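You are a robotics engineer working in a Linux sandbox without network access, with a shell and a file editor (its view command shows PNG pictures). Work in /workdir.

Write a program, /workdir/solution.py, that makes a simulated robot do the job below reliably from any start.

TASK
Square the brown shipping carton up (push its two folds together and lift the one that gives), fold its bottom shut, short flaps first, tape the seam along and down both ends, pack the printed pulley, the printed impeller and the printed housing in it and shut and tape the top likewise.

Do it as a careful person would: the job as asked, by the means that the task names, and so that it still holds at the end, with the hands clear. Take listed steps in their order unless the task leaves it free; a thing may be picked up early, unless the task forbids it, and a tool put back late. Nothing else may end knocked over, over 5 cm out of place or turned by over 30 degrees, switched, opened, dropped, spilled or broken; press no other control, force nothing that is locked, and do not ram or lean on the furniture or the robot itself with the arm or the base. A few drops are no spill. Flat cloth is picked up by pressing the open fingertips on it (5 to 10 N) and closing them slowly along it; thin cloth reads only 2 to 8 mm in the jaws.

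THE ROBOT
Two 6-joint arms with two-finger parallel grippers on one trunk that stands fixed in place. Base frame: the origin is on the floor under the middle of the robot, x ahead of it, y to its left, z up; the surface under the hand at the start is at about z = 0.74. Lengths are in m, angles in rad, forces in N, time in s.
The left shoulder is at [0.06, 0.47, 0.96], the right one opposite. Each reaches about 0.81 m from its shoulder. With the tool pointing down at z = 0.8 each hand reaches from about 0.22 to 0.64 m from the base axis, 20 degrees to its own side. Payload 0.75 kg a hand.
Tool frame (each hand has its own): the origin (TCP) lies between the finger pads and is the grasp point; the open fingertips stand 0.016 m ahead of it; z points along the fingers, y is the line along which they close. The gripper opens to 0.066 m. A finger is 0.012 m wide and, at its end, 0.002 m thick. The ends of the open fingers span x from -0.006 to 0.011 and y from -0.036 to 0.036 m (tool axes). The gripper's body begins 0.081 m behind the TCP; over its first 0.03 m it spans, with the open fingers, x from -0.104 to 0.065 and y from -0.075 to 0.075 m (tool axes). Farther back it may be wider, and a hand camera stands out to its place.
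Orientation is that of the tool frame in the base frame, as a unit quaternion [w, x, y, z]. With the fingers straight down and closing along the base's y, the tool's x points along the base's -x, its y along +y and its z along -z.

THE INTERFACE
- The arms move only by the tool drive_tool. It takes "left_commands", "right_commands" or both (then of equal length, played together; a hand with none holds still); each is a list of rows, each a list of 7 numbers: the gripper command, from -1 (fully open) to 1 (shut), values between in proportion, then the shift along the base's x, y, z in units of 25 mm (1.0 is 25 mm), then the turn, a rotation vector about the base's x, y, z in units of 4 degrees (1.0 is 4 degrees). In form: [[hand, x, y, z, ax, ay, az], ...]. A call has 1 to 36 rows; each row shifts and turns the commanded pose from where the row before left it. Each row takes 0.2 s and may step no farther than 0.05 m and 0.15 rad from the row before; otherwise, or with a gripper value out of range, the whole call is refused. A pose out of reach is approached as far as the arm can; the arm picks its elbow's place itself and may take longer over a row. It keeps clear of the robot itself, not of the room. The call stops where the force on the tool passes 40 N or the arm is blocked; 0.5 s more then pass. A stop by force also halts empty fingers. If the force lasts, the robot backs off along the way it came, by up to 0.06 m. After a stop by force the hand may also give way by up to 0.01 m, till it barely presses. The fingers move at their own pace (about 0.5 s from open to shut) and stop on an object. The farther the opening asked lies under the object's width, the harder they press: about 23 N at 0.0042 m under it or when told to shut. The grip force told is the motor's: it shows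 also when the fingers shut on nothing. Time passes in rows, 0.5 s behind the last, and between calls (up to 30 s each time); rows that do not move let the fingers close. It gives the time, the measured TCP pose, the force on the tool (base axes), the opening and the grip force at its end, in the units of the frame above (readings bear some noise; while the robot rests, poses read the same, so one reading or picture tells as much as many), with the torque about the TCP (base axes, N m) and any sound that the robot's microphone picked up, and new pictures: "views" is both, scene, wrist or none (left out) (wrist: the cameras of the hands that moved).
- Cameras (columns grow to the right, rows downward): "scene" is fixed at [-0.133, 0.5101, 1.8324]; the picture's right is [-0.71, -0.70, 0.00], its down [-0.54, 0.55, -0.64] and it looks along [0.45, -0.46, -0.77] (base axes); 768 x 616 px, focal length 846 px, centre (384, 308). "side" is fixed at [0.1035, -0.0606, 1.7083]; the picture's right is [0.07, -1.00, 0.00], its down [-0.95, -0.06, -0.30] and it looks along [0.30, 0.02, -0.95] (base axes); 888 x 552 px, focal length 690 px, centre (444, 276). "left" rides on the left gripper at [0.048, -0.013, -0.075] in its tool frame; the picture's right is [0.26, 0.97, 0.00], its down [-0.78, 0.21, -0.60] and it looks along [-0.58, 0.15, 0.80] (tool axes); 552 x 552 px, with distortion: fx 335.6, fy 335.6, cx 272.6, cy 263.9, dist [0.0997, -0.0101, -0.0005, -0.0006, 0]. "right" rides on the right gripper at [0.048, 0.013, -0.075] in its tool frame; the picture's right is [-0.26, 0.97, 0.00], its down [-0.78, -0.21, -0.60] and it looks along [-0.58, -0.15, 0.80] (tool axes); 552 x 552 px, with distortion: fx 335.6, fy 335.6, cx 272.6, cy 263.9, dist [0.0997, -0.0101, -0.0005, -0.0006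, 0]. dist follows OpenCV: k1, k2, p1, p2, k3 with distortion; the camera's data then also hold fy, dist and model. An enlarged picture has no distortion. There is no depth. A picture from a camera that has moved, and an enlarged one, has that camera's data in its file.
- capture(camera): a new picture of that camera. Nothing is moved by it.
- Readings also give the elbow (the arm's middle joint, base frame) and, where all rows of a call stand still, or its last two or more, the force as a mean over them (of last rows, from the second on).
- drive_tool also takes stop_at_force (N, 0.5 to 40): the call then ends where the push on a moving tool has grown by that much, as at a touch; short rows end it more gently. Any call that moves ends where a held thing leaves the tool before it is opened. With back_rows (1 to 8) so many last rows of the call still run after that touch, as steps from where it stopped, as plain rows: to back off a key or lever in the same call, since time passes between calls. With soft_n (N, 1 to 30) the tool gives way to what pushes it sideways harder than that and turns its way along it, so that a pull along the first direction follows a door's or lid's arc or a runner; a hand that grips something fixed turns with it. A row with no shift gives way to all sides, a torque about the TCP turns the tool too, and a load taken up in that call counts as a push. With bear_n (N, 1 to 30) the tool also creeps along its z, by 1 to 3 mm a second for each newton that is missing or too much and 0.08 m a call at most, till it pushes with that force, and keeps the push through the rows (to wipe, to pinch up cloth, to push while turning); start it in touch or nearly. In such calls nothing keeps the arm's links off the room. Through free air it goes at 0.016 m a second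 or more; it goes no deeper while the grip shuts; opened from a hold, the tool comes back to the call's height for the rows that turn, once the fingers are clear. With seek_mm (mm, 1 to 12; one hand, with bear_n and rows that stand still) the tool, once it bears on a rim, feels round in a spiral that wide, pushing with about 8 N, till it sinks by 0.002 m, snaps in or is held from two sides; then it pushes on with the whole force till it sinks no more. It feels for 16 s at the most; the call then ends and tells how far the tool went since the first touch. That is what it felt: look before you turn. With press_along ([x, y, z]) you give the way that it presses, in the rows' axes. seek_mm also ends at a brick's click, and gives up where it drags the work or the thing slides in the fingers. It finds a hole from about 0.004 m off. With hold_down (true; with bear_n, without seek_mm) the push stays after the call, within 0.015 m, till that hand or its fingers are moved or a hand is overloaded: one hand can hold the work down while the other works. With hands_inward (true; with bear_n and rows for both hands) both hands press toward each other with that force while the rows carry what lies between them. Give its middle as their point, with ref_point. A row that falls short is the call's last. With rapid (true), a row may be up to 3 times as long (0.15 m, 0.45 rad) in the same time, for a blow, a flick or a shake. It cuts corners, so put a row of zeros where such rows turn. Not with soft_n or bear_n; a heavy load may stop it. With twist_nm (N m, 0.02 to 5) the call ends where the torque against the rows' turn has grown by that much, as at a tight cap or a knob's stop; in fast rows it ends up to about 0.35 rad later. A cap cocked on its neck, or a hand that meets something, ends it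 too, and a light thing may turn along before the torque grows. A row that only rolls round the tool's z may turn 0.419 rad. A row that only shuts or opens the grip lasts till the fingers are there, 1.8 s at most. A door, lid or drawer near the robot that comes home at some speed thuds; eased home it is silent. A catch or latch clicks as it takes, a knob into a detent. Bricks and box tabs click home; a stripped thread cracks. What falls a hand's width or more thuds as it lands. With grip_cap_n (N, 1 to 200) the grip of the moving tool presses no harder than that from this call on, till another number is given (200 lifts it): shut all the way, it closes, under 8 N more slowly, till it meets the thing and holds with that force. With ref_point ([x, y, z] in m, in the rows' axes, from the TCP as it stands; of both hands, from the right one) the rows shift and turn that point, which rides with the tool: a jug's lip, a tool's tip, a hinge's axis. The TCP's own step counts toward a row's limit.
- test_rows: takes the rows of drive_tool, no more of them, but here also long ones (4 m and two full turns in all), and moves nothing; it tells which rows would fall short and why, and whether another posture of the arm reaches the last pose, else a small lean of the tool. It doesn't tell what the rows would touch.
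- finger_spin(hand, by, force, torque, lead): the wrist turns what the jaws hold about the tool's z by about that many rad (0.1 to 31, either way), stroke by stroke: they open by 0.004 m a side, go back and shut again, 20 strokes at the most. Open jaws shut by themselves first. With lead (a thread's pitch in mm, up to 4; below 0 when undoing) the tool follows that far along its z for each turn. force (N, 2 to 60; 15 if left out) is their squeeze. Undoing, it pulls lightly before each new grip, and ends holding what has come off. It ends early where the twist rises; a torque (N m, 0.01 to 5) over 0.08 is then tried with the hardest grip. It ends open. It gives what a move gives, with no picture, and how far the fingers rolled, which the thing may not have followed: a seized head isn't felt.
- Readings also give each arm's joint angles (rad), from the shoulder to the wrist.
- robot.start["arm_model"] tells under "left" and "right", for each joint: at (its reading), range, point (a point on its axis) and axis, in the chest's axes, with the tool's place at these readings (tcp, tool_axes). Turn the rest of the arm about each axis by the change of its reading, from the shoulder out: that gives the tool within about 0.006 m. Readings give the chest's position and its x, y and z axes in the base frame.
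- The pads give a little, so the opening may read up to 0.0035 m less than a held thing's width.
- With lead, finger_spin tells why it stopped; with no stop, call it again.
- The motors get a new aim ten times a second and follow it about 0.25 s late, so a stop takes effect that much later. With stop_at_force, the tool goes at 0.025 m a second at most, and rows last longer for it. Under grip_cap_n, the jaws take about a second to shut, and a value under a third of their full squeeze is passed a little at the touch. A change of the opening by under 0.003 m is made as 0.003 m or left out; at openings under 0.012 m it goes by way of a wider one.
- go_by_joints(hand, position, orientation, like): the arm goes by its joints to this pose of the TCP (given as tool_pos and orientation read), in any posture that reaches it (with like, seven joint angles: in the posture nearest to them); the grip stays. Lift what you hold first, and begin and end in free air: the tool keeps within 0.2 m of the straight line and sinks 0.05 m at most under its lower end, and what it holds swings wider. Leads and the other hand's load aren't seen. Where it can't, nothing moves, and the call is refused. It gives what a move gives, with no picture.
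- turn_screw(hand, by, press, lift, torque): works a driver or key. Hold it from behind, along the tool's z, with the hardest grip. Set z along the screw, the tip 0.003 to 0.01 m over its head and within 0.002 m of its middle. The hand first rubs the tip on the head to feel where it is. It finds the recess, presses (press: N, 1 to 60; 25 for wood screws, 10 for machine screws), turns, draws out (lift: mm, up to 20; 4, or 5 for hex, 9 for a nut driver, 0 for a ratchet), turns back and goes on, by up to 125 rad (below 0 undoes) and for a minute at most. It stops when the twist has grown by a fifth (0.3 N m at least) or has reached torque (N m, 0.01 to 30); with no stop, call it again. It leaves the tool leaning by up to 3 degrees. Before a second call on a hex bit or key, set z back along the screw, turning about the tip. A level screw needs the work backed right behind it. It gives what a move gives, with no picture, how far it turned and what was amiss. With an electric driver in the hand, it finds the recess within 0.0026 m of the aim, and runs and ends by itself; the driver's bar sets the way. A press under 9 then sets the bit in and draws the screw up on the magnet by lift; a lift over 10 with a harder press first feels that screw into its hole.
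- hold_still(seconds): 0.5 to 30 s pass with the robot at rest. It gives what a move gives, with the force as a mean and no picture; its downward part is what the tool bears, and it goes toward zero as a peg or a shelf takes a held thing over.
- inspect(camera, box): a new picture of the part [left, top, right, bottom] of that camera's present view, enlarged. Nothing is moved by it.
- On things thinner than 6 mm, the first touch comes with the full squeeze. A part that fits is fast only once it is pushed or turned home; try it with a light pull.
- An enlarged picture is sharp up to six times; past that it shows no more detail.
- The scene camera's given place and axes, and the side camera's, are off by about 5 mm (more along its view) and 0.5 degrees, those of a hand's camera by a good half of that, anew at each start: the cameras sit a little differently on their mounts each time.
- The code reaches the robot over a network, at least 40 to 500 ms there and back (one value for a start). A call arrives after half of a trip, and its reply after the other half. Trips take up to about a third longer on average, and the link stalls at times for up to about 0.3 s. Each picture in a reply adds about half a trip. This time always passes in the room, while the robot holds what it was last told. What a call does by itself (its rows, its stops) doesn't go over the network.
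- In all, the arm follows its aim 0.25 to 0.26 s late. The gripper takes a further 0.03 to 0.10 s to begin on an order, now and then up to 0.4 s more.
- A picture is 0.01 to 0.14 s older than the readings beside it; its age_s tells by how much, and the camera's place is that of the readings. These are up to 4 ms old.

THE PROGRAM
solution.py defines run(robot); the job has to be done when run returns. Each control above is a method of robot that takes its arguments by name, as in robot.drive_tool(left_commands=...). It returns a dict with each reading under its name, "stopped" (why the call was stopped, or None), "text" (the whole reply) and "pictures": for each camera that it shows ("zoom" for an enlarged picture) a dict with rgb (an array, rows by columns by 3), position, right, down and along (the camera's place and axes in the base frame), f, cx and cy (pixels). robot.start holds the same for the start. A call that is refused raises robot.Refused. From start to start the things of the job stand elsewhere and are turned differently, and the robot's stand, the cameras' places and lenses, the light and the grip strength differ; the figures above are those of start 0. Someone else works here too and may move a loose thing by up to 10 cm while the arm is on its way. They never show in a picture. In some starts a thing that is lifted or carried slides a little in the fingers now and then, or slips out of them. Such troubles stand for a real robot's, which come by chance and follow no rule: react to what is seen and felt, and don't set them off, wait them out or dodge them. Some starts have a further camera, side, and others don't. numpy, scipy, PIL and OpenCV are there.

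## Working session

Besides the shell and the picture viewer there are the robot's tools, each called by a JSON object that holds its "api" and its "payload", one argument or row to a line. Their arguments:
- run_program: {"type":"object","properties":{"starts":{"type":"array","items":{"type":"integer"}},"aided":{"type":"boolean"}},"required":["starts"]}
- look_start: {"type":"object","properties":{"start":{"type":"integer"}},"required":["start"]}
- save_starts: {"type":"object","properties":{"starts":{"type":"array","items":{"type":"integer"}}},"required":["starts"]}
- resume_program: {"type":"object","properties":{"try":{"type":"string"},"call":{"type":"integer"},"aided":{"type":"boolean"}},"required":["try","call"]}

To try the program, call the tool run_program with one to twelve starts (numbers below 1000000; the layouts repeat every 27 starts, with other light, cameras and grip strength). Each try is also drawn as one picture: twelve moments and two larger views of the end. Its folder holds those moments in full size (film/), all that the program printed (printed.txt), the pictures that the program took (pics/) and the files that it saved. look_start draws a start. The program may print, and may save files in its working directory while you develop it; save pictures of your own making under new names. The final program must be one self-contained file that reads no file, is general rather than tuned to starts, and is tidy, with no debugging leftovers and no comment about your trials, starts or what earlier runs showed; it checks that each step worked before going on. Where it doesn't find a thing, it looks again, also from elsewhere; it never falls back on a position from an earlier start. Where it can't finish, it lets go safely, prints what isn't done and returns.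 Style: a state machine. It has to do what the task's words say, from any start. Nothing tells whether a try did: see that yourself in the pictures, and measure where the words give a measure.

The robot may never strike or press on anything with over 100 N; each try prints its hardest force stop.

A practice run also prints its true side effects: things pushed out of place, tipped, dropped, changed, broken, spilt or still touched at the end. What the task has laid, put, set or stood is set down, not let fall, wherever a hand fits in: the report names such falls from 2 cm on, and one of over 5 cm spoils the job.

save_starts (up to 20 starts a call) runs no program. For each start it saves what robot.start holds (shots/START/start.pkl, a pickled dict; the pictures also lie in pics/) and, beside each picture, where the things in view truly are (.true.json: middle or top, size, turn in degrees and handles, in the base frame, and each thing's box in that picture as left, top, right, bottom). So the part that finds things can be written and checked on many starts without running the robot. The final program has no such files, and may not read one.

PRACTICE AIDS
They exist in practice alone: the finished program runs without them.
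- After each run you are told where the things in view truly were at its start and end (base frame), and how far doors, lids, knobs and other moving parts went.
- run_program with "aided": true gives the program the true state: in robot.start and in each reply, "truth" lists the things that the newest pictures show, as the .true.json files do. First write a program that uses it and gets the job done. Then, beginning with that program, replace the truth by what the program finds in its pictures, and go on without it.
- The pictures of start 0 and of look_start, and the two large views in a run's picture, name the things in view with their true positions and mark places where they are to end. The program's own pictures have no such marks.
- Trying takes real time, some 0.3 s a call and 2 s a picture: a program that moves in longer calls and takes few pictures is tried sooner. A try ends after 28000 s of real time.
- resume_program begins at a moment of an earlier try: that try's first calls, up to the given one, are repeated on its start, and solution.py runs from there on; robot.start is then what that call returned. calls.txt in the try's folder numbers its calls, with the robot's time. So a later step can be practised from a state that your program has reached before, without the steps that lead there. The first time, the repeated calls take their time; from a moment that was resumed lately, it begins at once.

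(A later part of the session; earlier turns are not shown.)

```bash
cd /workdir; wc -l src/*.py dev/*.py; cat dev/x.py; cat dev/mk.sh
```

```text
   192 src/10_geo.py
   227 src/20_arms.py
   246 src/30_cams.py
    84 src/40_carton.py
   238 src/50_sight.py
    74 src/60_ground.py
   886 src/70_job.py
    54 dev/a1.py
    33 dev/a2.py
    13 dev/a3.py
    27 dev/a4.py
    19 dev/a5.py
    10 dev/a6.py
     8 dev/a7.py
     5 dev/a8.py
    68 dev/base.py
    26 dev/cam.py
    11 dev/dbg.py
    91 dev/dry.py
    28 dev/e1.py
   117 dev/e10.py
    11 dev/e11.py
    38 dev/e12.py
    73 dev/e13.py
    25 dev/e14.py
    12 dev/e15.py
    21 dev/e2.py
    18 dev/e3.py
    18 dev/e4.py
    20 dev/e5.py
    24 dev/e6.py
    26 dev/e7.py
    39 dev/e8.py
    18 dev/e9.py
     5 dev/ed.py
    22 dev/ev.py
   112 dev/h.py
   157 dev/j.py
    28 dev/kin.py
    10 dev/lg.py
    28 dev/lib.py
    20 dev/old.py
    21 dev/r1.py
     9 dev/shots.py
     7 dev/sv.py
     9 dev/t.py
    14 dev/x.py
  3242 total
TRACE=('tape_far_wall','tape_near_wall','cut'); TRACE_ROWS=36; MAXT=1
TRACE_IF=lambda J: not J.laid and J.visits['trouble']==0 and norm(J.arms.push['right'])>0
def STOP(J,name):
    if name=='return_gun': return True
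def _t(J):
    J.seam=J.seam+EY*.015
    J.lead_roller([(-AT_WALL-.012,-.022,56,0,0)])
    for up in (-.022,-.016,-.010,-.004,.002):
        J.lead_roller([(-AT_WALL,up,56,3.7,0)],.007)
    J.lead_roller([(-AT_WALL,.002,56,0,0),(-AT_WALL-.012,.002,56,0,0),(-AT_WALL-.012,-.016,56,0,0)])
    for up in (-.016,-.024,-.032,-.04,-.048):
        J.lead_roller([(-AT_WALL,up,56,3.7,0)],.007)
    return 'cut'
Job.tape_near_wall=_t
#!/bin/bash
# usage: dev/mk.sh [-r checkpoint.pkl] files...
cd /workdir; R=""
if [ "$1" = "-r" ]; then R=$2; shift 2; fi
cat "$@" > solution.py
if [ -n "$R" ]; then python - "$R" >> solution.py <<'P'
import sys,zlib,base64
print("\nRESUME=%r"%base64.b64encode(zlib.compress(open(sys.argv[1],'rb').read())).decode())
P
fi
python -m py_compile solution.py
```

```bash
cd /workdir; cat src/70_job.py
```

```text
# --------------------------------------------------------------------- job

NO_PUSH = {hand: np.zeros(3) for hand in HANDS}
GAPS = {"pulley": (0.02, 0.058), "impeller": (0.02, 0.058), "housing": (0.028, 0.054), "gun": (0.016, 0.028)}
SLOTS = {"pulley": (-0.027, -0.036), "housing": (0.027, -0.032), "impeller": (-0.008, 0.036)}  # along and across
FLOOR = TABLE + 2 * CARD
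ROLLER, TEETH, ROLLER_RADIUS = vec(0.142, -0.051, 0.028), vec(0.1295, -0.0255, 0.028), 0.012
AT_WALL = LONG / 2 + CARD + ROLLER_RADIUS  # from the carton's middle to the roller on an end wall
FAR_LEAN, NEAR_LEAN = 17, 56
GUN_WEIGHT, GUN_MIDDLE = 3.5, vec(0.02, -0.005, 0.025)
GRIP_FIRM, GRIP_STIFFNESS = 0.22, 3.7  # beyond this torque the gun turns about the fingers' length, by N m a rad
GUN_ALOFT = Pose(vec(0.4, -0.42, 1.04), axes(-EZ, x=-EY))
SHUT_ANGLE = 68  # long flaps that are let go spring back farther than this
MOST_VISITS = 9


def flap_axes(out, angle):
    """Along a flap from its crease, and the normal of its outer face."""
    c, s = math.cos(rad(angle)), math.sin(rad(angle))
    return EZ * c - out * s, out * c + EZ * s


def stations(first, last, step):
    return np.linspace(first, last, max(math.ceil(abs(last - first) / step), 1) + 1)


class Job:
    """The state machine. A state is a method that gives the name of the next state, or None to choose anew."""

    def __init__(self, robot):
        self.robot, self.arms = robot, Arms(robot, self.crowding)
        self.fixed = [name for name in robot.start["pictures"] if name not in HANDS]
        self.errors, self.lookout = {}, {hand: [forward(hand, PARK)] for hand in HANDS}
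        self.carton = self.expected = self.ground = self.gun = self.home = self.hold = self.seam = None
        self.edge, self.middle, self.shelf, self.drift, self.laid = 0.0, 0.39, 0.36, np.zeros(3), False
        self.parts, self.held, self.packed, self.visits = {}, {}, set(), Counter()

    def run(self, state="calibrate"):
        while state != "done":
            self.visits[state, len(self.taped)] += 1
            if state != "choose" and self.visits[state, len(self.taped)] > MOST_VISITS or self.visits["trouble"] > 25:
                return self.give_up(state)
            try:
                state = getattr(self, state)() or "choose"
            except (Trouble, self.robot.Refused) as trouble:
                print("%s: %s" % (state, trouble))
                self.visits["trouble"] += 1
                self.back_off()
                state = "choose" if self.ground else state

    @property
    def taped(self):
        return self.carton.taped if self.carton else ()

    @property
    def end(self):
        """The end of the carton that is to be shut next."""
        return TOP if BOTTOM in self.taped else BOTTOM

    def choose(self):
        """Looks at the carton and picks the step that its state calls for."""
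        if "gun" in self.held.values() or self.gun.apart(self.home)[0] > 0.025:
            return "return_gun"
        self.see_carton()
        if self.laid and self.carton.rest == self.end and min(self.carton.upper(LONG_WALLS)) > SHUT_ANGLE:
            self.carton = self.carton.but(taped=self.taped + (self.end,))
        carton, self.laid = self.carton, False
        if TOP in self.taped:
            return "finish"
        if self.in_the_way():
            return "clear"
        if carton.rest in LONG_WALLS and carton.square < 60:
            return "lay" if carton.square < 10 and self.lies_amiss() else "square_up"
        if carton.rest != self.end:
            return "roll"
        if self.stands_amiss():
            return "turn"
        if self.to_pack():
            return "spread" if max(carton.upper(LONG_WALLS)) > -35 else "pack"
        return "fold_short" if min(carton.upper(SHORT_WALLS)) < 78 else "fold_long"

    def finish(self):
        self.arms.swing({hand: PARK for hand in HANDS})
        print("The carton is packed and taped shut.")
        return "done"

    def give_up(self, state):
        try:
            if self.held.get("right") == "gun":
                self.return_gun()
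            for hand in list(self.held):
                self.put_aside(hand)
            self.arms.swing({hand: PARK for hand in HANDS})
        except (Trouble, self.robot.Refused) as trouble:
            print("Letting go: %s" % trouble)
        steps = {"taping the bottom": BOTTOM in self.taped, **{"packing the " + name: name in self.packed for name in PARTS},
                 "taping the top": TOP in self.taped}
        print("Stuck at %s. Not done: %s." % (state, ", ".join(step for step, done in steps.items() if not done)))

    def back_off(self):
        """After trouble: lets go of the carton, notes what is still in the hands and lifts them clear."""
        arms = self.arms
        for hand in sorted(HANDS, key=lambda hand: hand not in self.held):
            if not self.holds(hand):
                self.held.pop(hand, None)
                arms.load[hand], arms.contact[hand] = (0.0, np.zeros(3)), EZ * TIP
            back = arms.pose(hand) - arms.pose(hand).R[:, 2] * 0.03
            high = back + EZ * np.clip(1.0 - back.p[2], 0, 0.15)
            moves = [lambda: arms.press({hand: np.zeros(3)}),
                     lambda: hand in self.held or arms.set_grip({hand: opening(arms.gap(hand) + 0.015)}, grip_cap_n=200),
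                     lambda: arms.move({hand: back}, step=0.015), lambda: arms.move({hand: high}, step=0.025),
                     lambda: arms.anchor(hand, arms.aim[hand])]
            for move in moves:
                try:
                    move()
                except (Trouble, self.robot.Refused):
                    continue

    # ---- looking

    def pictures(self, hands=HANDS, fixed=True):
        names = [*hands, *self.fixed * fixed]
        views = [View(name, self.robot.capture(camera=name)["pictures"][name], self.arms, self.edge) for name in names]
        return [view.correct(self.arms.zero, self.errors) for view in views]

    def withdraw(self, hands=HANDS, choice=0):
        """The hands go up to where they look at the middle of the table."""
        self.arms.grip.update({hand: OPEN for hand in hands if hand not in self.held})
        self.arms.swing({hand: self.lookout[hand][choice % len(self.lookout[hand])] for hand in hands})

    def peer(self, hand, target, choice=0, fixed=True):
        """Pictures of a place on the table with the hand's camera over it."""
        poses = [peering(hand, vec(*target[:2], TABLE), azimuth, dip, 0.4) for dip in (69, 55) for azimuth in range(0, 360, 45)]
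        poses = [pose for pose in poses if ease(hand, [pose]) > 0.1 and pose.p[1] * SIDE[hand] > 0.05]
        if poses:
            poses.sort(key=lambda pose: np.abs(inverse(hand, pose)[3:] - PARK[3:]).sum())
            self.arms.grip[hand] = OPEN
            self.arms.swing({hand: poses[choice % len(poses)]})
        return self.pictures([hand], fixed)

    def sweep(self, hands=HANDS, choice=0):
        """Pictures of the table from above, half by half."""
        views = []
        for hand in hands:
            for y in (0.1, 0.3, 0.5):
                views += self.peer(hand, vec(0.42, y * SIDE[hand]), choice, False)
            self.withdraw([hand])
        return views + self.pictures(hands)

    def calibrate(self):
        arms, views = self.arms, []
        shift = np.radians([3, -2, 2, 8, -5, 15]) * (self.visits["calibrate", 0] - 1)
        for k in range(len(SURVEY)):
            arms.swing({"left": SURVEY[k - 3] + shift, "right": SURVEY[k] + shift}, rest=1, views="wrist")
            views += [View(hand, arms.reading["pictures"][hand], arms) for hand in HANDS]
        arms.swing({hand: PARK for hand in HANDS})
        for hand in HANDS:
            arms.anchor(hand, PARK)
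        views += self.pictures(())
        calibration = Calibration(views)
        if not calibration.run():
            raise Trouble("the cameras' pictures of the table do not agree")
        self.errors, self.edge = calibration.errors, table_edge(views)
        cameras = [view.pose.p for view in views[-len(self.fixed):]]
        for hand in HANDS:
            arms.set_zero(hand, calibration.zero[hand])
            self.lookout[hand] = lookouts(hand, vec(self.middle, 0, 0.82), cameras)
        return "survey"

    def survey(self):
        """Finds all things and the free room, and settles where the work is done."""
        views = self.pictures(()) + self.sweep(choice=self.visits["survey", 0] - 1)
        self.gun = self.home = find_gun(views)
        self.carton = find_flat_carton(views)
        self.parts = {name: find_part(views, name, self.gun) for name in PARTS}
        for name, found in {"tape gun": self.gun, "carton": self.carton, **self.parts}.items():
            if found is None:
                raise Trouble("the %s is not seen" % name)
        self.ground = Ground(views, self.edge, self.solids())
        self.middle = float(np.clip(self.ground.depth - 0.19, 0.375, 0.395))
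        self.shelf = max(0.34, self.flat_place()[1] + 0.375)

    def see_carton(self):
        for choice in range(3):
            self.withdraw(choice=3 * choice)
            views = self.pictures()
            carton = find_carton(views, [guess for guess in (self.expected, self.carton) if guess], choice > 0)
            if carton:
                self.carton, self.expected = carton, None
                for name in set(PARTS) - self.packed - set(self.held.values()):
                    was = self.parts[name][0]
                    if cover(views, PARTS[name], was) < -150:
                        self.parts[name] = find_part(views, name, self.gun, around(was.p, 0.16)) or self.parts[name]
                return
        raise Trouble("the carton is not seen")

    def confirm_carton(self):
        """With the hands about to touch it, makes sure that the carton is still where it was seen."""
        carton = follow_carton(self.pictures(()), self.carton)
        if carton.apart(self.carton) > 0.012:
            self.carton = carton
            raise Trouble("the carton has been moved")

    def solids(self, but=None):
        solids = [] if but == "carton" else list(self.carton.panels())
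        solids += [] if but == "gun" else solids_of(GUN, self.gun) + [self.gun @ GUN_FRAME]
        for name in set(PARTS) - self.packed - {but}:
            solids += solids_of(PARTS[name], self.parts[name][0])
        return solids

    def heights(self, but=None):
        return stamp(self.ground.heights, self.solids(but))

    def crowding(self, hand):
        """A measure of how near a pose brings the hand and its load to things, and to the other hand at its pose."""
        heights = self.heights(self.held.get(hand)) if self.ground else BARE
        heights = stamp(heights, self.expected.panels() if self.expected else [])
        body = HAND_BODY
        if self.held.get(hand) == "gun":
            body = np.concatenate([body, self.hold.inverse() @ GUN_FRAME])

        def measure(pose, other):
            points = pose @ body
            room = min(clearance(heights, points), points[:, 2].min() - TABLE, cdist(points, other @ HAND_BODY).min() - 0.025)
            return max(0.035 - room, 0)

        return measure

    def alone(self, hand, goal):
        """One hand swings to its goal while the other gets out of the way."""
        self.arms.swing({hand: goal, OTHER[hand]: PARK})

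    # ---- the parts

    def holds(self, hand):
        low, high = GAPS.get(self.held.get(hand), (1, 0))
        return low < self.arms.gap(hand) < high

    def check_hold(self, hand):
        if not self.holds(hand):
            raise Trouble("the %s is not in the %s hand" % (self.held[hand], hand))

    def in_the_way(self):
        if self.to_pack():
            names = [name for name in self.to_pack() if not self.packing_grips(name)]
        else:
            names = [name for name in set(PARTS) - self.packed if self.parts[name][0].p[1] < self.shelf - 0.02]
        return list(self.held.values()) or sorted(names, key=lambda name: -self.parts[name][0].p[1])

    def to_pack(self):
        return [name for name in PARTS if name not in self.packed] if self.end == self.carton.rest == TOP else []

    def packing_grips(self, name):
        return grips("left", *self.parts[name], [70])

    def seek_part(self, name):
        """Looks for a part that is not where it was: in the carton, then all over the table."""
        if self.to_pack() and self.is_inside(name):
            return self.packed.add(name)
        self.withdraw()
        for choice in range(2):
            found = find_part(self.sweep(choice=choice), name, self.gun)
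            if found:
                self.parts[name] = found
                return None
        raise Trouble("the %s is not seen" % name)

    def pick(self, hand, name, choices):
        """Takes a part by the best of the grips that choices() gives. Gives the part's pose in the hand, or None."""
        arms = self.arms
        arms.grip[hand] = OPEN
        for _ in range(4):
            grip = roomiest(hand, choices(), self.heights(name))
            if grip is None:
                return None
            self.alone(hand, grip + EZ * 0.09)
            arms.move({hand: grip + EZ * 0.05})
            was = self.parts[name][0]
            found = find_part(self.pictures([hand]), name, self.gun, around(was.p, 0.12))
            if found is None:
                arms.move({hand: grip + EZ * 0.12})
                return self.seek_part(name)
            self.parts[name] = found
            if norm(found[0].p - was.p) < 0.015 and (near := sorted(choices(), key=lambda pose: pose.apart(grip)[1])):
                if near[0].apart(grip)[1] < 0.3:
                    return self.close_on(hand, name, near[0])
            arms.move({hand: grip + EZ * 0.09})
        raise Trouble("the %s keeps moving" % name)

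    def close_on(self, hand, name, grip):
        arms = self.arms
        arms.move({hand: grip + EZ * 0.035})
        arms.settle([hand])
        arms.move({hand: grip}, step=0.012)
        if arms.miss(hand)[2] > 0.006:
            raise Trouble("the fingers came down on something")
        self.held[hand] = name
        arms.set_grip({hand: SHUT})
        self.check_hold(hand)
        self.hold = Pose(grip.p - EZ * GRIP_HEIGHT, placed(0, 0, bearing(np.cross(grip.R[:, 1], EZ))).R).inverse() @ grip
        arms.move({hand: grip + EZ * 0.08}, step=0.025)
        self.check_hold(hand)
        return self.hold

    def release(self, hand, width=0.066):
        self.check_hold(hand)
        self.arms.set_grip({hand: opening(width)})
        return self.held.pop(hand)

    def put_aside(self, hand):
        """Sets the held part down: the left hand out of the carton's way, the right hand in the left's reach."""
        arms, name = self.arms, self.held[hand]
        heights = self.heights(name)
        wish = vec(0.35, self.shelf) if hand == "left" else vec(0.4, 0.1)
        room = cv2.distanceTransform((heights <= TABLE).astype(np.uint8), cv2.DIST_L2, 5) * WORKTOP.cell
< truncated lines 316-607 >
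...turn pose, -normal * torque / lever * np.interp(angle, [0, 50], [0.5, 1])

        def folding(angle, gap=0.0):
            return {hand: touch(hand, max(angle, flaps[hand][2]), gap, 0.33) for hand in HANDS}

        flaps = self.flaps(SHORT_WALLS)
        first = min(angle for *_, angle in flaps.values())
        self.reach(lambda gap: folding(first, gap), 0.05, 0.04, {hand: OPEN for hand in HANDS})
        self.expected = self.carton.but(flaps={(wall, self.carton.rest): 90 for wall in SHORT_WALLS})
        self.bend(folding, first, 100)
        self.bend(folding, 100, 153)
        self.bend(lambda angle: {hand: touch(hand, angle, 0, 0) for hand in HANDS}, 148, 75)
        self.arms.shift({hand: EZ * 0.1 + EY * 0.04 * SIDE[hand] for hand in HANDS})

    def spread(self):
        """Bends the long flaps outward, so that a hand fits between them."""
        def touch(hand, angle, gap, torque):
            root, out, _ = flaps[hand]
            along, normal = flap_axes(out, angle)
            R = axes(slanted(-out, np.interp(-angle, [0, 90], [86, 65])), x=-np.cross(out, EZ) * SIDE[hand])
            pose = tip_at(root + along * 0.058 - normal * (CARD / 2 + gap), R, (0, -0.033 * np.sign(R[:, 1] @ out), 0))
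            return pose, normal * torque / 0.058 * np.interp(-angle, [0, 50], [0.5, 1])

        def spreading(angle, gap=0.0):
            return {hand: touch(hand, min(angle, flaps[hand][2]), gap, 0.33) for hand in HANDS}

        flaps = self.flaps(LONG_WALLS)
        first = max(angle for *_, angle in flaps.values())
        self.reach(lambda gap: spreading(first, gap), 0.013, 0.06, {hand: OPEN for hand in HANDS})
        self.expected = self.carton.but(flaps={(wall, TOP): -47 for wall in LONG_WALLS})
        self.bend(spreading, first, -90)
        self.bend(lambda angle: {hand: touch(hand, angle, 0.004, 0) for hand in HANDS}, -88, -40)
        self.arms.shift({hand: EZ * 0.1 for hand in HANDS})

    def fold_long(self):
        """Folds the right flap shut while the left hand backs the wall, then the left flap while the right hand sits
        astride the rim. The left hand's fingers end astride the seam, where they hold both flaps."""
        def touch(hand, angle, gap=0.0):
            root, out, rest = flaps[hand]
            ahead, (along, normal) = np.cross(out, EZ) * SIDE[hand], flap_axes(out, angle)
            if hand == "right":
                R = axes(slanted(-out, np.interp(angle, [-47, 0, 60, 90], [10, 50, 62, 50])), x=-ahead)
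                place, corner = ahead * 0.015 + along * np.interp(angle, [60, 90], [0.058, 0.051]), (0, 0.034, 0)
            else:
                first, last = axes(slanted(-out, 50 + min(angle, 0)), x=-ahead), leaning(turn(-EZ * rad(10)) @ ahead, 55)
                R = Pose(root, first).toward(Pose(root, last), np.interp(angle, [10, 80], [0, 1])).R
                place = along * 0.058 - ahead * np.interp(angle, [10, 40], [0.02, 0.03])
                corner = (np.interp(angle, [10, 40], [0, 0.006]), 0.019, 0)
            pose = tip_at(root + place + normal * (CARD / 2 + gap), R, corner)
            return pose, -normal * np.interp(angle - min(rest, 30), [0, 55], [1.5, 7])

        def right_flap(angle, gap=0.0):
            (root, out, rest), (pose, push) = flaps["left"], touch("right", angle, gap)
            wall = root + np.cross(out, EZ) * 0.015 - EZ * 0.012 + out * (CARD / 2 + 1.6 * gap)
            return {"right": (pose, push), "left": (tip_at(wall, touch("left", min(rest, -20))[0].R), -level(push))}

        def left_flap(angle):
            pose, push = touch("left", angle)
            return {"left": (pose, push), "right": (touch("right", 90)[0], -0.7 * level(push) - EZ * 10)}

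        arms, carton, flaps = self.arms, self.carton, self.flaps(LONG_WALLS)
        self.reach(lambda gap: right_flap(flaps["right"][2], gap), 0.05, 0.03, {"left": SHUT, "right": OPEN})
        self.bend(right_flap, flaps["right"][2], 90)
        arms.press({"left": np.zeros(3), "right": -EZ * 10})
        arms.shift({"left": flaps["left"][1] * 0.05})
        for gap, grip in ((0.05, SHUT), (0.013, opening(0.036)), (0, opening(0.036))):
            arms.grip["left"] = grip
            arms.move({"left": touch("left", flaps["left"][2], gap)[0]}, step=0.008 + gap / 2)
        self.bend(left_flap, flaps["left"][2], 90)
        arms.press({"left": -EZ * 16, "right": np.zeros(3)})
        arms.shift({"right": vec(0, -0.08, 0.06)})
        arms.grip["right"] = OPEN
        arms.swing({"right": peering("right", carton.pose.p, 90, 40, 0.45)})
        shut = carton.but(square=90, flaps={(wall, carton.rest): 90 for wall in WALLS})
        seen = fit_carton(self.pictures(["right"]), shut, LONG_WALLS)[1]
        self.carton = self.expected = seen
        if min(seen.upper(LONG_WALLS)) < SHUT_ANGLE:
            raise Trouble("the long flaps are not held shut")
        return "take_gun"

    # ---- the tape

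    def gun_arc(self, gun, degrees):
        """The hand lifts the handle while the roller stays on the table, so that the gun swings in the fingers."""
        grip = gun @ gun_hold(90, -0.048, 0.025)
        return [grip + gun.R @ vec(1 - math.cos(rad(angle)), 0, math.sin(rad(angle))) * 0.2 for angle in degrees]

    @staticmethod
    def within_wrist(gun):
        """The gun's pose, turned about the grip just so far that the wrist can follow."""
        grip = gun @ gun_hold(90).p
        for angle in sorted(range(-16, 17), key=abs):
            turned = gun.about(grip, EZ * rad(angle))
            if ease("right", [turned @ gun_hold(90) + turned.R @ vec(0.06, 0, 0.2) * t for t in (0, 0.5, 1)]) > 0.07:
                return turned
        raise Trouble("the tape gun is out of reach")

    def grip_gun(self):
        """Looks for the gun, and shuts the fingers on its handle with the hand's camera toward the roll."""
        arms = self.arms
        for choice in range(4):
            views = self.peer("right", self.gun.p, choice) if choice < 3 else self.sweep(["right"])
            found = find_gun(views, around(self.gun.p, 0.18) if choice < 2 else WORKTOP)
            if found is None:
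                continue
            self.gun, gun = found, self.within_wrist(found)
            grip, = self.gun_arc(gun, [0])
            arms.swing({"right": grip + EZ * 0.13})
            arms.move({"right": grip + EZ * 0.07})
            found = find_gun(self.pictures(["right"]), around(gun.p, 0.15))
            if found is None or norm(found @ gun_hold(90).p - self.gun @ gun_hold(90).p) < 0.012:
                break
            self.gun = found
            arms.move({"right": grip + EZ * 0.13})
        else:
            raise Trouble("the tape gun is not seen")
        arms.grip["right"] = opening(0.05)
        arms.move({"right": grip + EZ * 0.04})
        arms.settle(["right"])
        arms.move({"right": grip}, step=0.015)
        self.held["right"] = "gun"
        arms.set_grip({"right": SHUT})
        self.check_hold("right")
        return gun

    def lift_gun(self):
        arms, gun = self.arms, self.grip_gun()
        arms.load["right"], self.hold = (GUN_WEIGHT, SEATED.inverse() @ GUN_MIDDLE), SEATED
        path = self.gun_arc(gun, range(10, 51, 10))
        arms.follow({"right": path}, step=0.02, grip_cap_n=11)
        arms.shift({"right": EZ * 0.05}, step=0.02, rest=3, grip_cap_n=200)
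        self.check_hold("right")

    def see_hold(self):
        """Measures how the gun sits in the hand."""
        arms = self.arms
        self.check_hold("right")
        seen = fit_hold(self.pictures(()), arms.pose("right"))
        self.hold = SEATED if norm(seen.inverse() @ ROLLER - SEATED.inverse() @ ROLLER) < 0.016 else seen
        arms.load["right"] = GUN_WEIGHT, self.hold.inverse() @ GUN_MIDDLE
        arms.contact["right"] = self.hold.inverse() @ ROLLER

    def gun_tool(self, along, up, lean, push=(0, 0, 0), aside=0.0):
        """The hand's pose for the roller so far along the seam and above it, while the roller pushes with that force.

        The gun leans toward the robot by so many degrees, or by more where the arm is too short.
        """
        for extra in range(0, 21, 2):
            R = turn(-EY * rad(lean + extra)) @ np.column_stack([-EZ, EX, -EY])
            torque = np.cross(R @ (ROLLER - self.hold.p), push) + np.cross(R @ (GUN_MIDDLE - self.hold.p), EZ * GUN_WEIGHT)
            twist = (torque[1] - np.clip(torque[1], -GRIP_FIRM, GRIP_FIRM)) / GRIP_STIFFNESS
            gun = Pose(vec(along, aside, up) + self.drift - R @ ROLLER, R)
            pose = self.seam @ gun @ self.hold @ Pose(np.zeros(3), turn(EZ * twist))
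            if ease("right", [pose]) > -0.02:
                return pose
        raise Trouble("the seam is out of reach")

    def take_gun(self):
        arms = self.arms
        undisturbed = self.gun is self.home
        self.lift_gun()
        if undisturbed:
            self.home = self.gun
        top = self.carton.pose.p[2] + CREASE["front"] + CARD / 2
        self.seam, self.drift = placed(*self.carton.pose.p[:2], wrap(self.carton.yaw, math.pi), top), np.zeros(3)
        arms.swing({"right": GUN_ALOFT})
        arms.swing({"right": self.gun_tool(0.09, 0.03, FAR_LEAN, aside=-0.22)})
        self.see_hold()
        arms.follow({"right": [self.gun_tool(0.135, 0.025, 26, aside=aside) for aside in (-0.12, 0)] +
                     [self.gun_tool(AT_WALL + 0.018, -0.02, 22)]})
        return "tape_far_wall"

    def lead_roller(self, points, step=0.012):
        """Leads the roller through points (along, up, lean, push along, push up), and counts the rips of the tape.

        The left hand pushes against it, and tells how the carton moves. Where the roller bears down, its aim follows
        the carton's give; where it does not push, its aim is put right.
        """
        arms, pushes = self.arms, [vec(point[3], 0, point[4]) for point in points]
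        holding, down = arms.pose("left").p, arms.push["left"] * EZ
        arms.follow({"right": [self.gun_tool(*point[:3], push) for point, push in zip(points, pushes)], "left": [arms.goal("left")]},
                    pushes={"right": [self.seam.R @ push for push in pushes],
                            "left": [down - 0.6 * self.seam.R @ level(push) for push in pushes]}, step=step, twist=0.08)
        self.check_hold("right")
        self.seam += level(arms.pose("left").p - holding)
        off = (arms.pose("right") @ arms.contact["right"] - arms.goal("right") @ arms.contact["right"]) @ self.seam.R
        free = np.abs(pushes[-1]) < 2
        self.drift = np.clip(np.where(free, 0.4 * self.drift - 0.6 * off, (self.drift + 0.6 * off) * EZ), -0.015, 0.015)
        return arms.heard("rip")

    def tape_wall(self, side, strokes):
        """Rolls over an end wall in strokes of points (up, lean), more firmly until tape has been heard all the way."""
        wall, clear, rips = side * AT_WALL, side * (AT_WALL + 0.012), 0
        for push, enough in ((3.7, 3), (4.7, 2), (5.7, 2)):
            for points in strokes:
                self.lead_roller([(clear, *points[0], 0, 0)])
                rips += sum(self.lead_roller([(wall, *point, -push * side, 0)], 0.007) for point in points)
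                self.lead_roller([(wall, *points[-1], 0, 0), (clear, *points[-1], 0, 0)])
            if rips >= enough:
                return
        raise Trouble("the tape does not take on the end wall")

    def tape_far_wall(self):
        self.tape_wall(1, [list(zip(np.linspace(-0.052, -0.008, 7), np.linspace(8, 15, 7)))])
        self.lead_roller([(AT_WALL + 0.01, 0.026, 24, 0, 0)])
        return "tape_seam"

    def tape_seam(self):
        """Rolls toward the robot; once the first length holds the flaps, the left hand moves over to the rim."""
        self.lead_roller([(0.099, 0.026, 18, 0, 0)])
        rips = self.lead_roller([(0.098, ROLLER_RADIUS, 16, 0, -force) for force in (0, 7)], 0.007)
        for along in np.linspace(0.098, -0.098, 11):
            if self.drift[2] < -0.01:
                raise Trouble("the roller has left the top of the carton")
            if 0.03 < along < 0.05:
                self.hold_rim()
            rips += self.lead_roller([(along, ROLLER_RADIUS, np.interp(along, [0.06, 0.1], [8, 16]), -1.5, -7)])
        if rips < 8:
            raise Trouble("the tape does not take on the seam")
        self.lead_roller([(-0.098, ROLLER_RADIUS, 10, 0, 0)])
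        self.drift = np.zeros(3)
        self.lead_roller([(-0.103, 0.024, 10, 0, 0), (-AT_WALL - 0.018, 0.022, 30, 0, 0)])
        return "tape_near_wall"

    def hold_rim(self):
        arms = self.arms
        rim = self.seam @ tip_at(vec(0, 0.062, 0.001), leaning(-EY, 45), (0.006, 0, 0))
        arms.press({"left": np.zeros(3)})
        arms.shift({"left": vec(-0.01, 0.02, 0.03)})
        arms.grip["left"] = OPEN
        arms.move({"left": rim + vec(0, 0.01, 0.025)})
        arms.move({"left": rim}, step=0.012)
        arms.bear_down({"left": 20})

    def tape_near_wall(self):
        strokes = np.linspace(-0.023, -0.009, 3), np.linspace(-0.025, -0.053, 5)
        self.tape_wall(-1, [[(up, NEAR_LEAN) for up in ups] for ups in strokes])
        return "cut"

    def cut(self):
        """Tilts the gun until its teeth part the tape."""
        arms = self.arms
        for lean, push in zip(range(48, 19, -4), np.linspace(3, 6, 8)):
            teeth = (TEETH - ROLLER) @ vec(math.sin(rad(lean)), math.cos(rad(lean)), 0)
            self.lead_roller([(-AT_WALL - max(teeth - ROLLER_RADIUS, 0), -0.056, lean, push, 0)])
            if arms.heard("snap"):
                break
        else:
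            raise Trouble("the tape does not part")
        self.laid = True
        arms.press({"right": np.zeros(3)})
        arms.shift({"right": self.seam.R @ vec(-0.02, 0, 0.01)}, step=0.01)
        arms.shift({"right": EZ * 0.09}, step=0.025)
        arms.press({"left": np.zeros(3)})
        arms.shift({"left": vec(0, 0.04, 0.08)})
        self.withdraw(["left"])
        arms.shift({"right": vec(0.08, -0.15, 0)})
        return "return_gun"

    def return_gun(self):
        """Lays the gun back where it lay: roller first, then the handle swings down."""
        arms = self.arms
        if "right" not in self.held:
            self.lift_gun()
        self.check_hold("right")
        home = self.within_wrist(self.home)
        path = self.gun_arc(home, (48, 40, 30, 20, 10, 0))
        if arms.goal("right").p[1] > -0.33:
            arms.swing({"right": GUN_ALOFT})
        arms.descend({"right": path[0] + EZ * 0.015}, 0.075, step=0.02)
        arms.load["right"] = 1.5, np.zeros(3)
        arms.follow({"right": path}, step=0.012)
        arms.load["right"], arms.contact["right"] = (0.0, np.zeros(3)), EZ * TIP
        self.release("right", 0.05)
        arms.shift({"right": EZ * 0.12})
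        self.gun = find_gun(self.peer("right", home.p), around(home.p, 0.15)) or home


def run(robot):
    Job(robot).run()
```

```bash
cd /workdir; sed -n 314,610p src/70_job.py
```

```text
        wish = vec(0.35, self.shelf) if hand == "left" else vec(0.4, 0.1)
        room = cv2.distanceTransform((heights <= TABLE).astype(np.uint8), cv2.DIST_L2, 5) * WORKTOP.cell
        x, y = np.moveaxis(WORKTOP.xy, -1, 0)
        cost = np.linalg.norm(WORKTOP.xy - wish, axis=-1) + 10 * np.maximum(0.062 - room, 0)
        cost[(x < self.edge + 0.045) | (y < (self.shelf if hand == "left" else -0.02))] = math.inf
        for k in np.argsort(cost, axis=None)[:600:3]:
            parts = [placed(x.flat[k], y.flat[k], rad(angle)) for angle in range(0, 360, 15)]
            if name == "housing":
                parts = [part for part in parts if abs(part.R[1, 0]) > 0.9]
            parts = [part for part in parts if grips("left", part, False, [70]) and
                     ease(hand, [part @ self.hold + EZ * 0.08, part @ self.hold]) > 0.05]
            if parts:
                break
        else:
            raise Trouble("there is no room for the %s" % name)
        put = roomiest(hand, [part @ self.hold for part in parts], heights)
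        arms.swing({hand: put + EZ * 0.08})
        arms.move({hand: put + EZ * 0.02})
        arms.move({hand: put + EZ * 0.001}, step=0.008)
        self.release(hand)
        self.parts[name] = put @ self.hold.inverse(), name != "housing"
        arms.move({hand: put + EZ * 0.09}, step=0.03)
        self.parts[name] = find_part(self.pictures([hand]), name, self.gun, around(put.p, 0.08)) or self.parts[name]

    def clear(self):
        """Takes the parts out of the way of the carton and the hands."""
        for hand in list(self.held):
            self.put_aside(hand)
        for name in self.in_the_way():
            def choices(hand):
                tries = (grips(hand, *self.parts[name], (90, 80, 70, 60, 50), skew) for skew in (0, 15, 30))
                return next(filter(None, tries), [])

            hand = "left" if choices("left") else "right"
            if self.pick(hand, name, lambda: choices(hand)) is None:
                break
            self.put_aside(hand)
            if hand == "right":
                break

    def is_inside(self, name):
        """Looks down into the carton for a part."""
        self.arms.grip["left"] = OPEN
        for azimuth in (-90, -45):
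            self.arms.swing({"left": peering("left", level(self.carton.pose.p) + EZ * FLOOR, azimuth, 74, 0.36)})
            if find_part(self.pictures(["left"]), name, self.gun, around(self.carton.pose.p, 0.07), FLOOR):
                return True
        return False

    def pack(self):
        """Lowers one part into the carton, the hand leaning so that its body passes between the flaps."""
        arms, name = self.arms, self.to_pack()[0]
        if self.pick("left", name, lambda: self.packing_grips(name)) is None:
            return
        along, across = SLOTS[name]
        _, left = self.carton.hinge(self.carton.facing(LONG_WALLS)["left"])
        middle = Pose(level(self.carton.pose.p) + left * across + EZ * (FLOOR + GRIP_HEIGHT + 0.003),
                      leaning(left * np.sign(across), 70))
        slot = middle + np.cross(left, EZ) * along
        arms.shift({"left": EZ * 0.13})
        arms.swing({"left": middle + EZ * 0.21})
        self.confirm_carton()
        arms.move({"left": middle + EZ * 0.11}, step=0.03)
        arms.settle(["left"])
        arms.follow({"left": [middle + EZ * 0.055, slot + EZ * 0.04, slot]}, step=0.012)
        if arms.miss("left")[2] > 0.01:
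            raise Trouble("the %s does not go down into the carton" % name)
        self.release("left", arms.gap("left") + 0.01)
        arms.follow({"left": [slot + EZ * 0.04, middle + EZ * 0.055, middle + EZ * 0.21]}, step=0.025)
        if not self.is_inside(name):
            raise Trouble("the %s is not seen in the carton" % name)
        self.packed.add(name)

    # ---- erecting the carton

    def flat_place(self):
        """Where the flat carton's middle has to lie for the right hand to find room beside the tape gun."""
        gun = max(solid[:, 1].max() for solid in solids_of(GUN, self.gun))
        return vec(self.middle, max(-0.1, gun + 0.14 + (LONG + WIDE) / 2), 0)

    def lies_amiss(self):
        return norm(level(self.carton.pose.p) - self.flat_place()) > 0.025 or abs(wrap(self.carton.yaw - math.pi / 2)) > 0.14

    def lay(self):
        """Slides the flat carton under the fingertips until its folds face the hands."""
        arms, carton = self.arms, self.carton
        centre = level(carton.pose.p) + EZ * (TABLE + 0.018)
        angle, shift = np.clip(wrap(math.pi / 2 - carton.yaw), -0.8, 0.8), self.flat_place() - level(centre)

        def easiest(hand, offset, angle, shift):
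            point = centre + heading(carton.yaw) * offset
            tools = [tip_at(point, leaning(heading(rad(azimuth)), dip))
                     for azimuth in -SIDE[hand] * np.arange(0, 121, 15) for dip in (80, 67, 54)]
            paths = [[tool.about(centre, EZ * angle * t) + shift * t for t in np.linspace(0, 1, 9)] for tool in tools]
            return max(paths, key=lambda path: min(ease(hand, [path[0] + EZ * 0.06] + path), 0.2) - 0.02 * SIDE[hand] * path[0].R[1, 2])

        def plans():
            yield {hand: easiest(hand, 0.11 * SIDE[hand], angle, shift) for hand in HANDS}
            room = self.ground.depth - 0.02 - carton.panels()[..., 0].max()
            for share, hand in itertools.product((1, 0.6, 0.3), HANDS):
                yield {hand: easiest(hand, 0, 0, np.minimum(shift, (room, 1, 1)) * share)}

        paths = next((plan for plan in plans() if min(map(ease, plan, plan.values())) > 0.1), None)
        if paths is None:
            raise Trouble("the flat carton is out of reach")
        arms.swing({hand: paths[hand][0] + EZ * 0.06 if hand in paths else PARK for hand in HANDS})
        self.confirm_carton()
        arms.move({hand: path[0] + EZ * 0.015 for hand, path in paths.items()})
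        arms.move({hand: path[0] for hand, path in paths.items()}, step=0.006)
        felt = arms.bear_down({hand: 6 + 4 / len(paths) for hand in paths})
        self.expected, *_ = (carton.moved(path[-1] @ path[0].inverse()) for path in paths.values())
        arms.follow({hand: [pose + felt[hand] for pose in path] for hand, path in paths.items()}, step=0.015, twist=0.06)
        arms.press({hand: np.zeros(3) for hand in paths})
        arms.shift({hand: EZ * 0.07 for hand in paths}, step=0.025)

    def square_up(self):
        """Pushes the two folds together, lifts the right one, and folds the walls past square so that they stay."""
        arms, carton = self.arms, self.carton
        way = heading(carton.yaw)
        foot = level(carton.panels()[3 * WALLS.index(carton.rest)].mean(0)) - way * LONG / 2 + EZ * TABLE
        squeeze = 16 + 2 * min(self.visits["square_up", 0] - 1, 3)

        def folds(angle, gap=0.0):
            lean, lift = rad(min(angle, 82)), rad(max(angle - 82, 0))
            return (foot + way * (LONG * math.cos(lift) + CARD + gap) + EZ * (0.0013 + LONG * math.sin(lift)),
                    foot - way * ((WIDE + 0.003) * math.cos(lean) + gap) + EZ * (0.0018 + (WIDE + 0.003) * math.sin(lean)))

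        def tools(angle, gap=0.0, rise=0.0):
            left, right = folds(angle, gap)
            thin = axes(slanted(-way, np.interp(angle, [82, 100], [47, 20])), x=-EX)
            broad = leaning(way, np.interp(angle, [15, 85, 135], [55, 40, 25]))
            return {"left": tip_at(left + felt["left"] + EZ * rise, thin),
                    "right": tip_at(right + felt["right"] + EZ * rise, broad, (-0.006, 0, 0))}

        def fold(first, last, force, step=4):
            across = unit(np.subtract(*folds(last))) * force
            arms.follow({hand: [tools(angle)[hand] for angle in stations(first, last, step)[1:]] for hand in HANDS},
                        push={"left": -across if last > 82 else -way * min(force, 9) - EZ * 12, "right": across})

        start, felt = 2 if carton.square < 10 else carton.square, {hand: np.zeros(3) for hand in HANDS}
        arms.swing(tools(start, 0.012, 0.08))
        self.confirm_carton()
        arms.set_grip({"left": SHUT})
        arms.move(tools(start, 0.012, 0.012), step=0.025)
        arms.settle(HANDS)
        arms.move(tools(start, 0.012), step=0.004)
        grounded = HANDS if start == 2 else ["left"]
        felt.update(arms.bear_down({hand: 10 for hand in grounded}))
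        arms.move(tools(start, 0.012, 0.0015), push=NO_PUSH)
        arms.move(tools(start, -0.003, 0.0015), step=0.004)
        arms.move({**tools(start, -0.003), "right": tools(start)["right"]},
                  push={"left": -EZ * 14, "right": -EZ * 6 * (start == 2)})
        if start == 2:
            arms.press({"left": -way * 9 - EZ * 14, "right": way * squeeze - EZ * 8})
            if arms.miss("left")[2] > 0.003:
                raise Trouble("the left fingertips ride up on the fold")
            fold(2, 14, squeeze, 2)
        fold(max(start, 14), max(start, 35), 9)
        if abs((arms.miss("right") - arms.miss("left")) @ way) > 0.02:
            raise Trouble("the right fold did not come up")
        self.expected = carton.but(place=foot + way * LONG / 2, square=85)
        for first, last, force in ((max(start, 35), 80, 6), (80, 96, 7), (96, 112, 7), (112, 135, 8), (135, 110, 4), (110, 84, 1)):
            fold(first, last, force)
        arms.press(NO_PUSH)
        arms.move(tools(82, 0.03, 0.03), step=0.015)
        arms.shift({hand: EZ * 0.1 + way * 0.03 * SIDE[hand] for hand in HANDS})

    def roll(self):
        """Takes the carton between both hands and rolls it until the end to be shut is up."""
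        arms, carton = self.arms, self.carton
        up = carton.pose.R[:, 2] * self.end
        normals = {wall: carton.pose.R @ carton.wall(wall)[2] for wall in WALLS}
        wall = max(WALLS, key=lambda wall: normals[wall][1])
        left, half = unit(level(normals[wall])), (WIDE if wall in LONG_WALLS else LONG) / 2 + CARD
        if left[1] < 0.75:
            raise Trouble("no wall of the carton faces the hands")
        over = up[2] < -0.5
        angle = -math.pi if over else math.copysign(math.pi / 2, -up[0])
        start = placed(*carton.pose.p[:2], bearing(left) - math.pi / 2, carton.pose.p[2] + (-0.015 if over else 0.005))
        high = placed(self.middle, 0, 0, TABLE + 0.185)
        rolled = [Pose(high.p, turn(EY * t)) for t in stations(0, angle, 0.5)]
        motion = rolled[-1] @ start.inverse() + EY * (0.07 if self.end == TOP else 0)
        turned = carton.moved(motion)
        end = motion @ start + (turned.pose.p - motion @ carton.pose.p) - EZ * 0.002

        def tools(frame, gap=0.0, dip=10):
            dip *= abs(frame.R[2, 2])
            return {hand: tip_at(frame @ (EY * SIDE[hand] * (half + gap)),
                                 axes(slanted(-SIDE[hand] * frame.R[:, 1], dip), x=frame.R[:, 2] * (1 if over else -1)))
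                    for hand in HANDS}

        arms.swing(tools(start + EZ * 0.13, 0.05))
        arms.move(tools(start, 0.025))
        self.confirm_carton()
        arms.move(tools(start), step=0.008)
        arms.press({hand: -left * 9 * SIDE[hand] for hand in HANDS})
        self.expected = turned
        arms.move(tools(start + EZ * 0.05, dip=4), step=0.02)
        arms.move(tools(high, dip=0), step=0.02, push={hand: -EY * 9 * SIDE[hand] for hand in HANDS})
        arms.follow({hand: [tools(frame, dip=0)[hand] for frame in rolled] for hand in HANDS}, twist=0.1)
        arms.move(tools(end + EZ * 0.025), step=0.02)
        arms.move(tools(end), step=0.008)
        arms.press(NO_PUSH)
        arms.move(tools(end, 0.03), step=0.015)
        arms.move(tools(end + EZ * 0.14, 0.06, 20))

    def stance(self):
        """The walls that have to face the hands for the next step, and the carton's place for it."""
        if self.to_pack():
            return LONG_WALLS, vec(self.middle, 0.07, 0)
        if min(self.carton.upper(SHORT_WALLS)) < 78:
            return SHORT_WALLS, vec(self.middle, 0, 0)
        return LONG_WALLS, vec(0.39 if self.end == TOP else np.clip(self.edge + 0.08, 0.365, 0.38), -0.045, 0)

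    def misfit(self):
        """The turn and the shift that would bring the carton into that stance."""
        walls, place = self.stance()
        angle = wrap((math.pi / 2 if walls == SHORT_WALLS else 0) - self.carton.yaw, math.pi)
        return angle, place - level(self.carton.pose.p)

    def stands_amiss(self):
        angle, shift = self.misfit()
        return abs(angle) > 0.14 or abs(shift[0]) > 0.018 or abs(shift[1]) > (0.035 if self.stance()[1][1] >= 0 else 0.02)

    def turn(self):
        """Takes the carton by an open flap and slides it round."""
        arms, carton = self.arms, self.carton
        least, shift = self.misfit()
        heights, options = self.heights("carton"), []
        walls = [wall for wall in WALLS if abs(carton.flaps[wall, carton.rest]) < 70]
        angles = [least, least - math.copysign(math.pi, least)] if abs(least) > 1.2 else [least]
        for wall, angle, hand, tilt, flip in itertools.product(walls, angles, HANDS, (0, -0.5, 0.5), (1, -1)):
            root, out = carton.hinge(wall)
            flap = carton.flaps[wall, carton.rest]
            along, normal = flap_axes(out, flap)
            grip = Pose(root + along * 0.06, axes(turn(normal * tilt) @ -along, y=normal * flip))
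            upright = np.cross(out, EZ) * rad(max(-15 - flap, 0))  # a spread flap is raised on the way
            path = [grip.about(root, upright * min(4 * t, 1)).about(carton.pose.p, EZ * angle * t) + shift * t
                    for t in np.linspace(0, 1, 13)]
            path = [path[0] - path[0].R[:, 2] * 0.06, *path, path[-1] - path[-1].R[:, 2] * 0.06]
            if (margin := ease(hand, path)) > 0.02:
                room = min(clearance(heights, pose @ HAND_BODY) for pose in path[1::4])
                options.append((min(margin, 0.3) + 10 * min(room, 0.04) - abs(flap) / 300 - 0.1 * abs(tilt), hand, angle, path))
        if not options:
            raise Trouble("no flap is within reach")
        _, hand, angle, path = max(options, key=lambda option: option[0])
        self.alone(hand, above(hand, path[0], 0.04))
        self.confirm_carton()
        arms.grip[hand] = opening(0.04)
        arms.move({hand: path[0]})
        arms.move({hand: path[1]}, step=0.02)
        arms.set_grip({hand: SHUT})
        self.expected = carton.but(place=carton.pose.p + shift, yaw=carton.yaw + angle)
        arms.follow({hand: path[1:-1]}, step=0.02, twist=0.09)
        arms.set_grip({hand: OPEN})
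        arms.move({hand: path[-1]}, step=0.025)

    # ---- the flaps

    def flaps(self, walls):
        """For each hand the flap on its side: the middle of its crease, its wall's outward normal and its angle."""
        return {hand: (*self.carton.hinge(wall), self.carton.flaps[wall, self.carton.rest])
                for hand, wall in self.carton.facing(walls).items()}

    def reach(self, steps, gap, rise, grips):
        """Brings the fingers in from a gap away; steps(gap) gives a pose and a push for each hand."""
        def tools(gap):
            return {hand: pose for hand, (pose, _) in steps(gap).items()}

        arms, hover = self.arms, {hand: pose + EZ * rise for hand, pose in tools(gap).items()}
        arms.swing({hand: above(hand, pose, 0.11 - rise) for hand, pose in hover.items()})
        self.confirm_carton()
        arms.move(hover)
        arms.grip.update(grips)
        arms.move(tools(0.013))
        arms.settle(HANDS)
        arms.move(tools(0), step=0.006)

    def bend(self, steps, first, last):
        """Leads the hands through flap angles; steps(angle) gives a pose and a push for each hand."""
        rows = [steps(angle) for angle in stations(first, last, 5)]
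        self.arms.follow({hand: [row[hand][0] for row in rows] for hand in HANDS},
                         pushes={hand: [row[hand][1] for row in rows] for hand in HANDS})
        if max(norm(self.arms.miss(hand)) for hand in HANDS) > 0.025:
            raise Trouble("a flap does not follow the fingers")

    def fold_short(self):
        """Folds both short flaps far into the carton with one finger each, so that they spring back to level."""
        def touch(hand, angle, gap, torque):
            root, out, _ = flaps[hand]
            lever, (along, normal) = np.interp(angle, [50, 90, 150], [0.062, 0.05, 0.046]), flap_axes(out, angle)
            R = axes(slanted(-out, np.interp(angle, [0, 60, 120, 155], [55, 69, 69, 80])), x=-np.cross(out, EZ) * SIDE[hand])
            pose = tip_at(root + along * lever + normal * (CARD / 2 + gap), R, (0, -0.034 * np.sign(R[:, 1] @ out), 0))
            return pose, -normal * torque / lever * np.interp(angle, [0, 50], [0.5, 1])

        def folding(angle, gap=0.0):
            return {hand: touch(hand, max(angle, flaps[hand][2]), gap, 0.33) for hand in HANDS}
```

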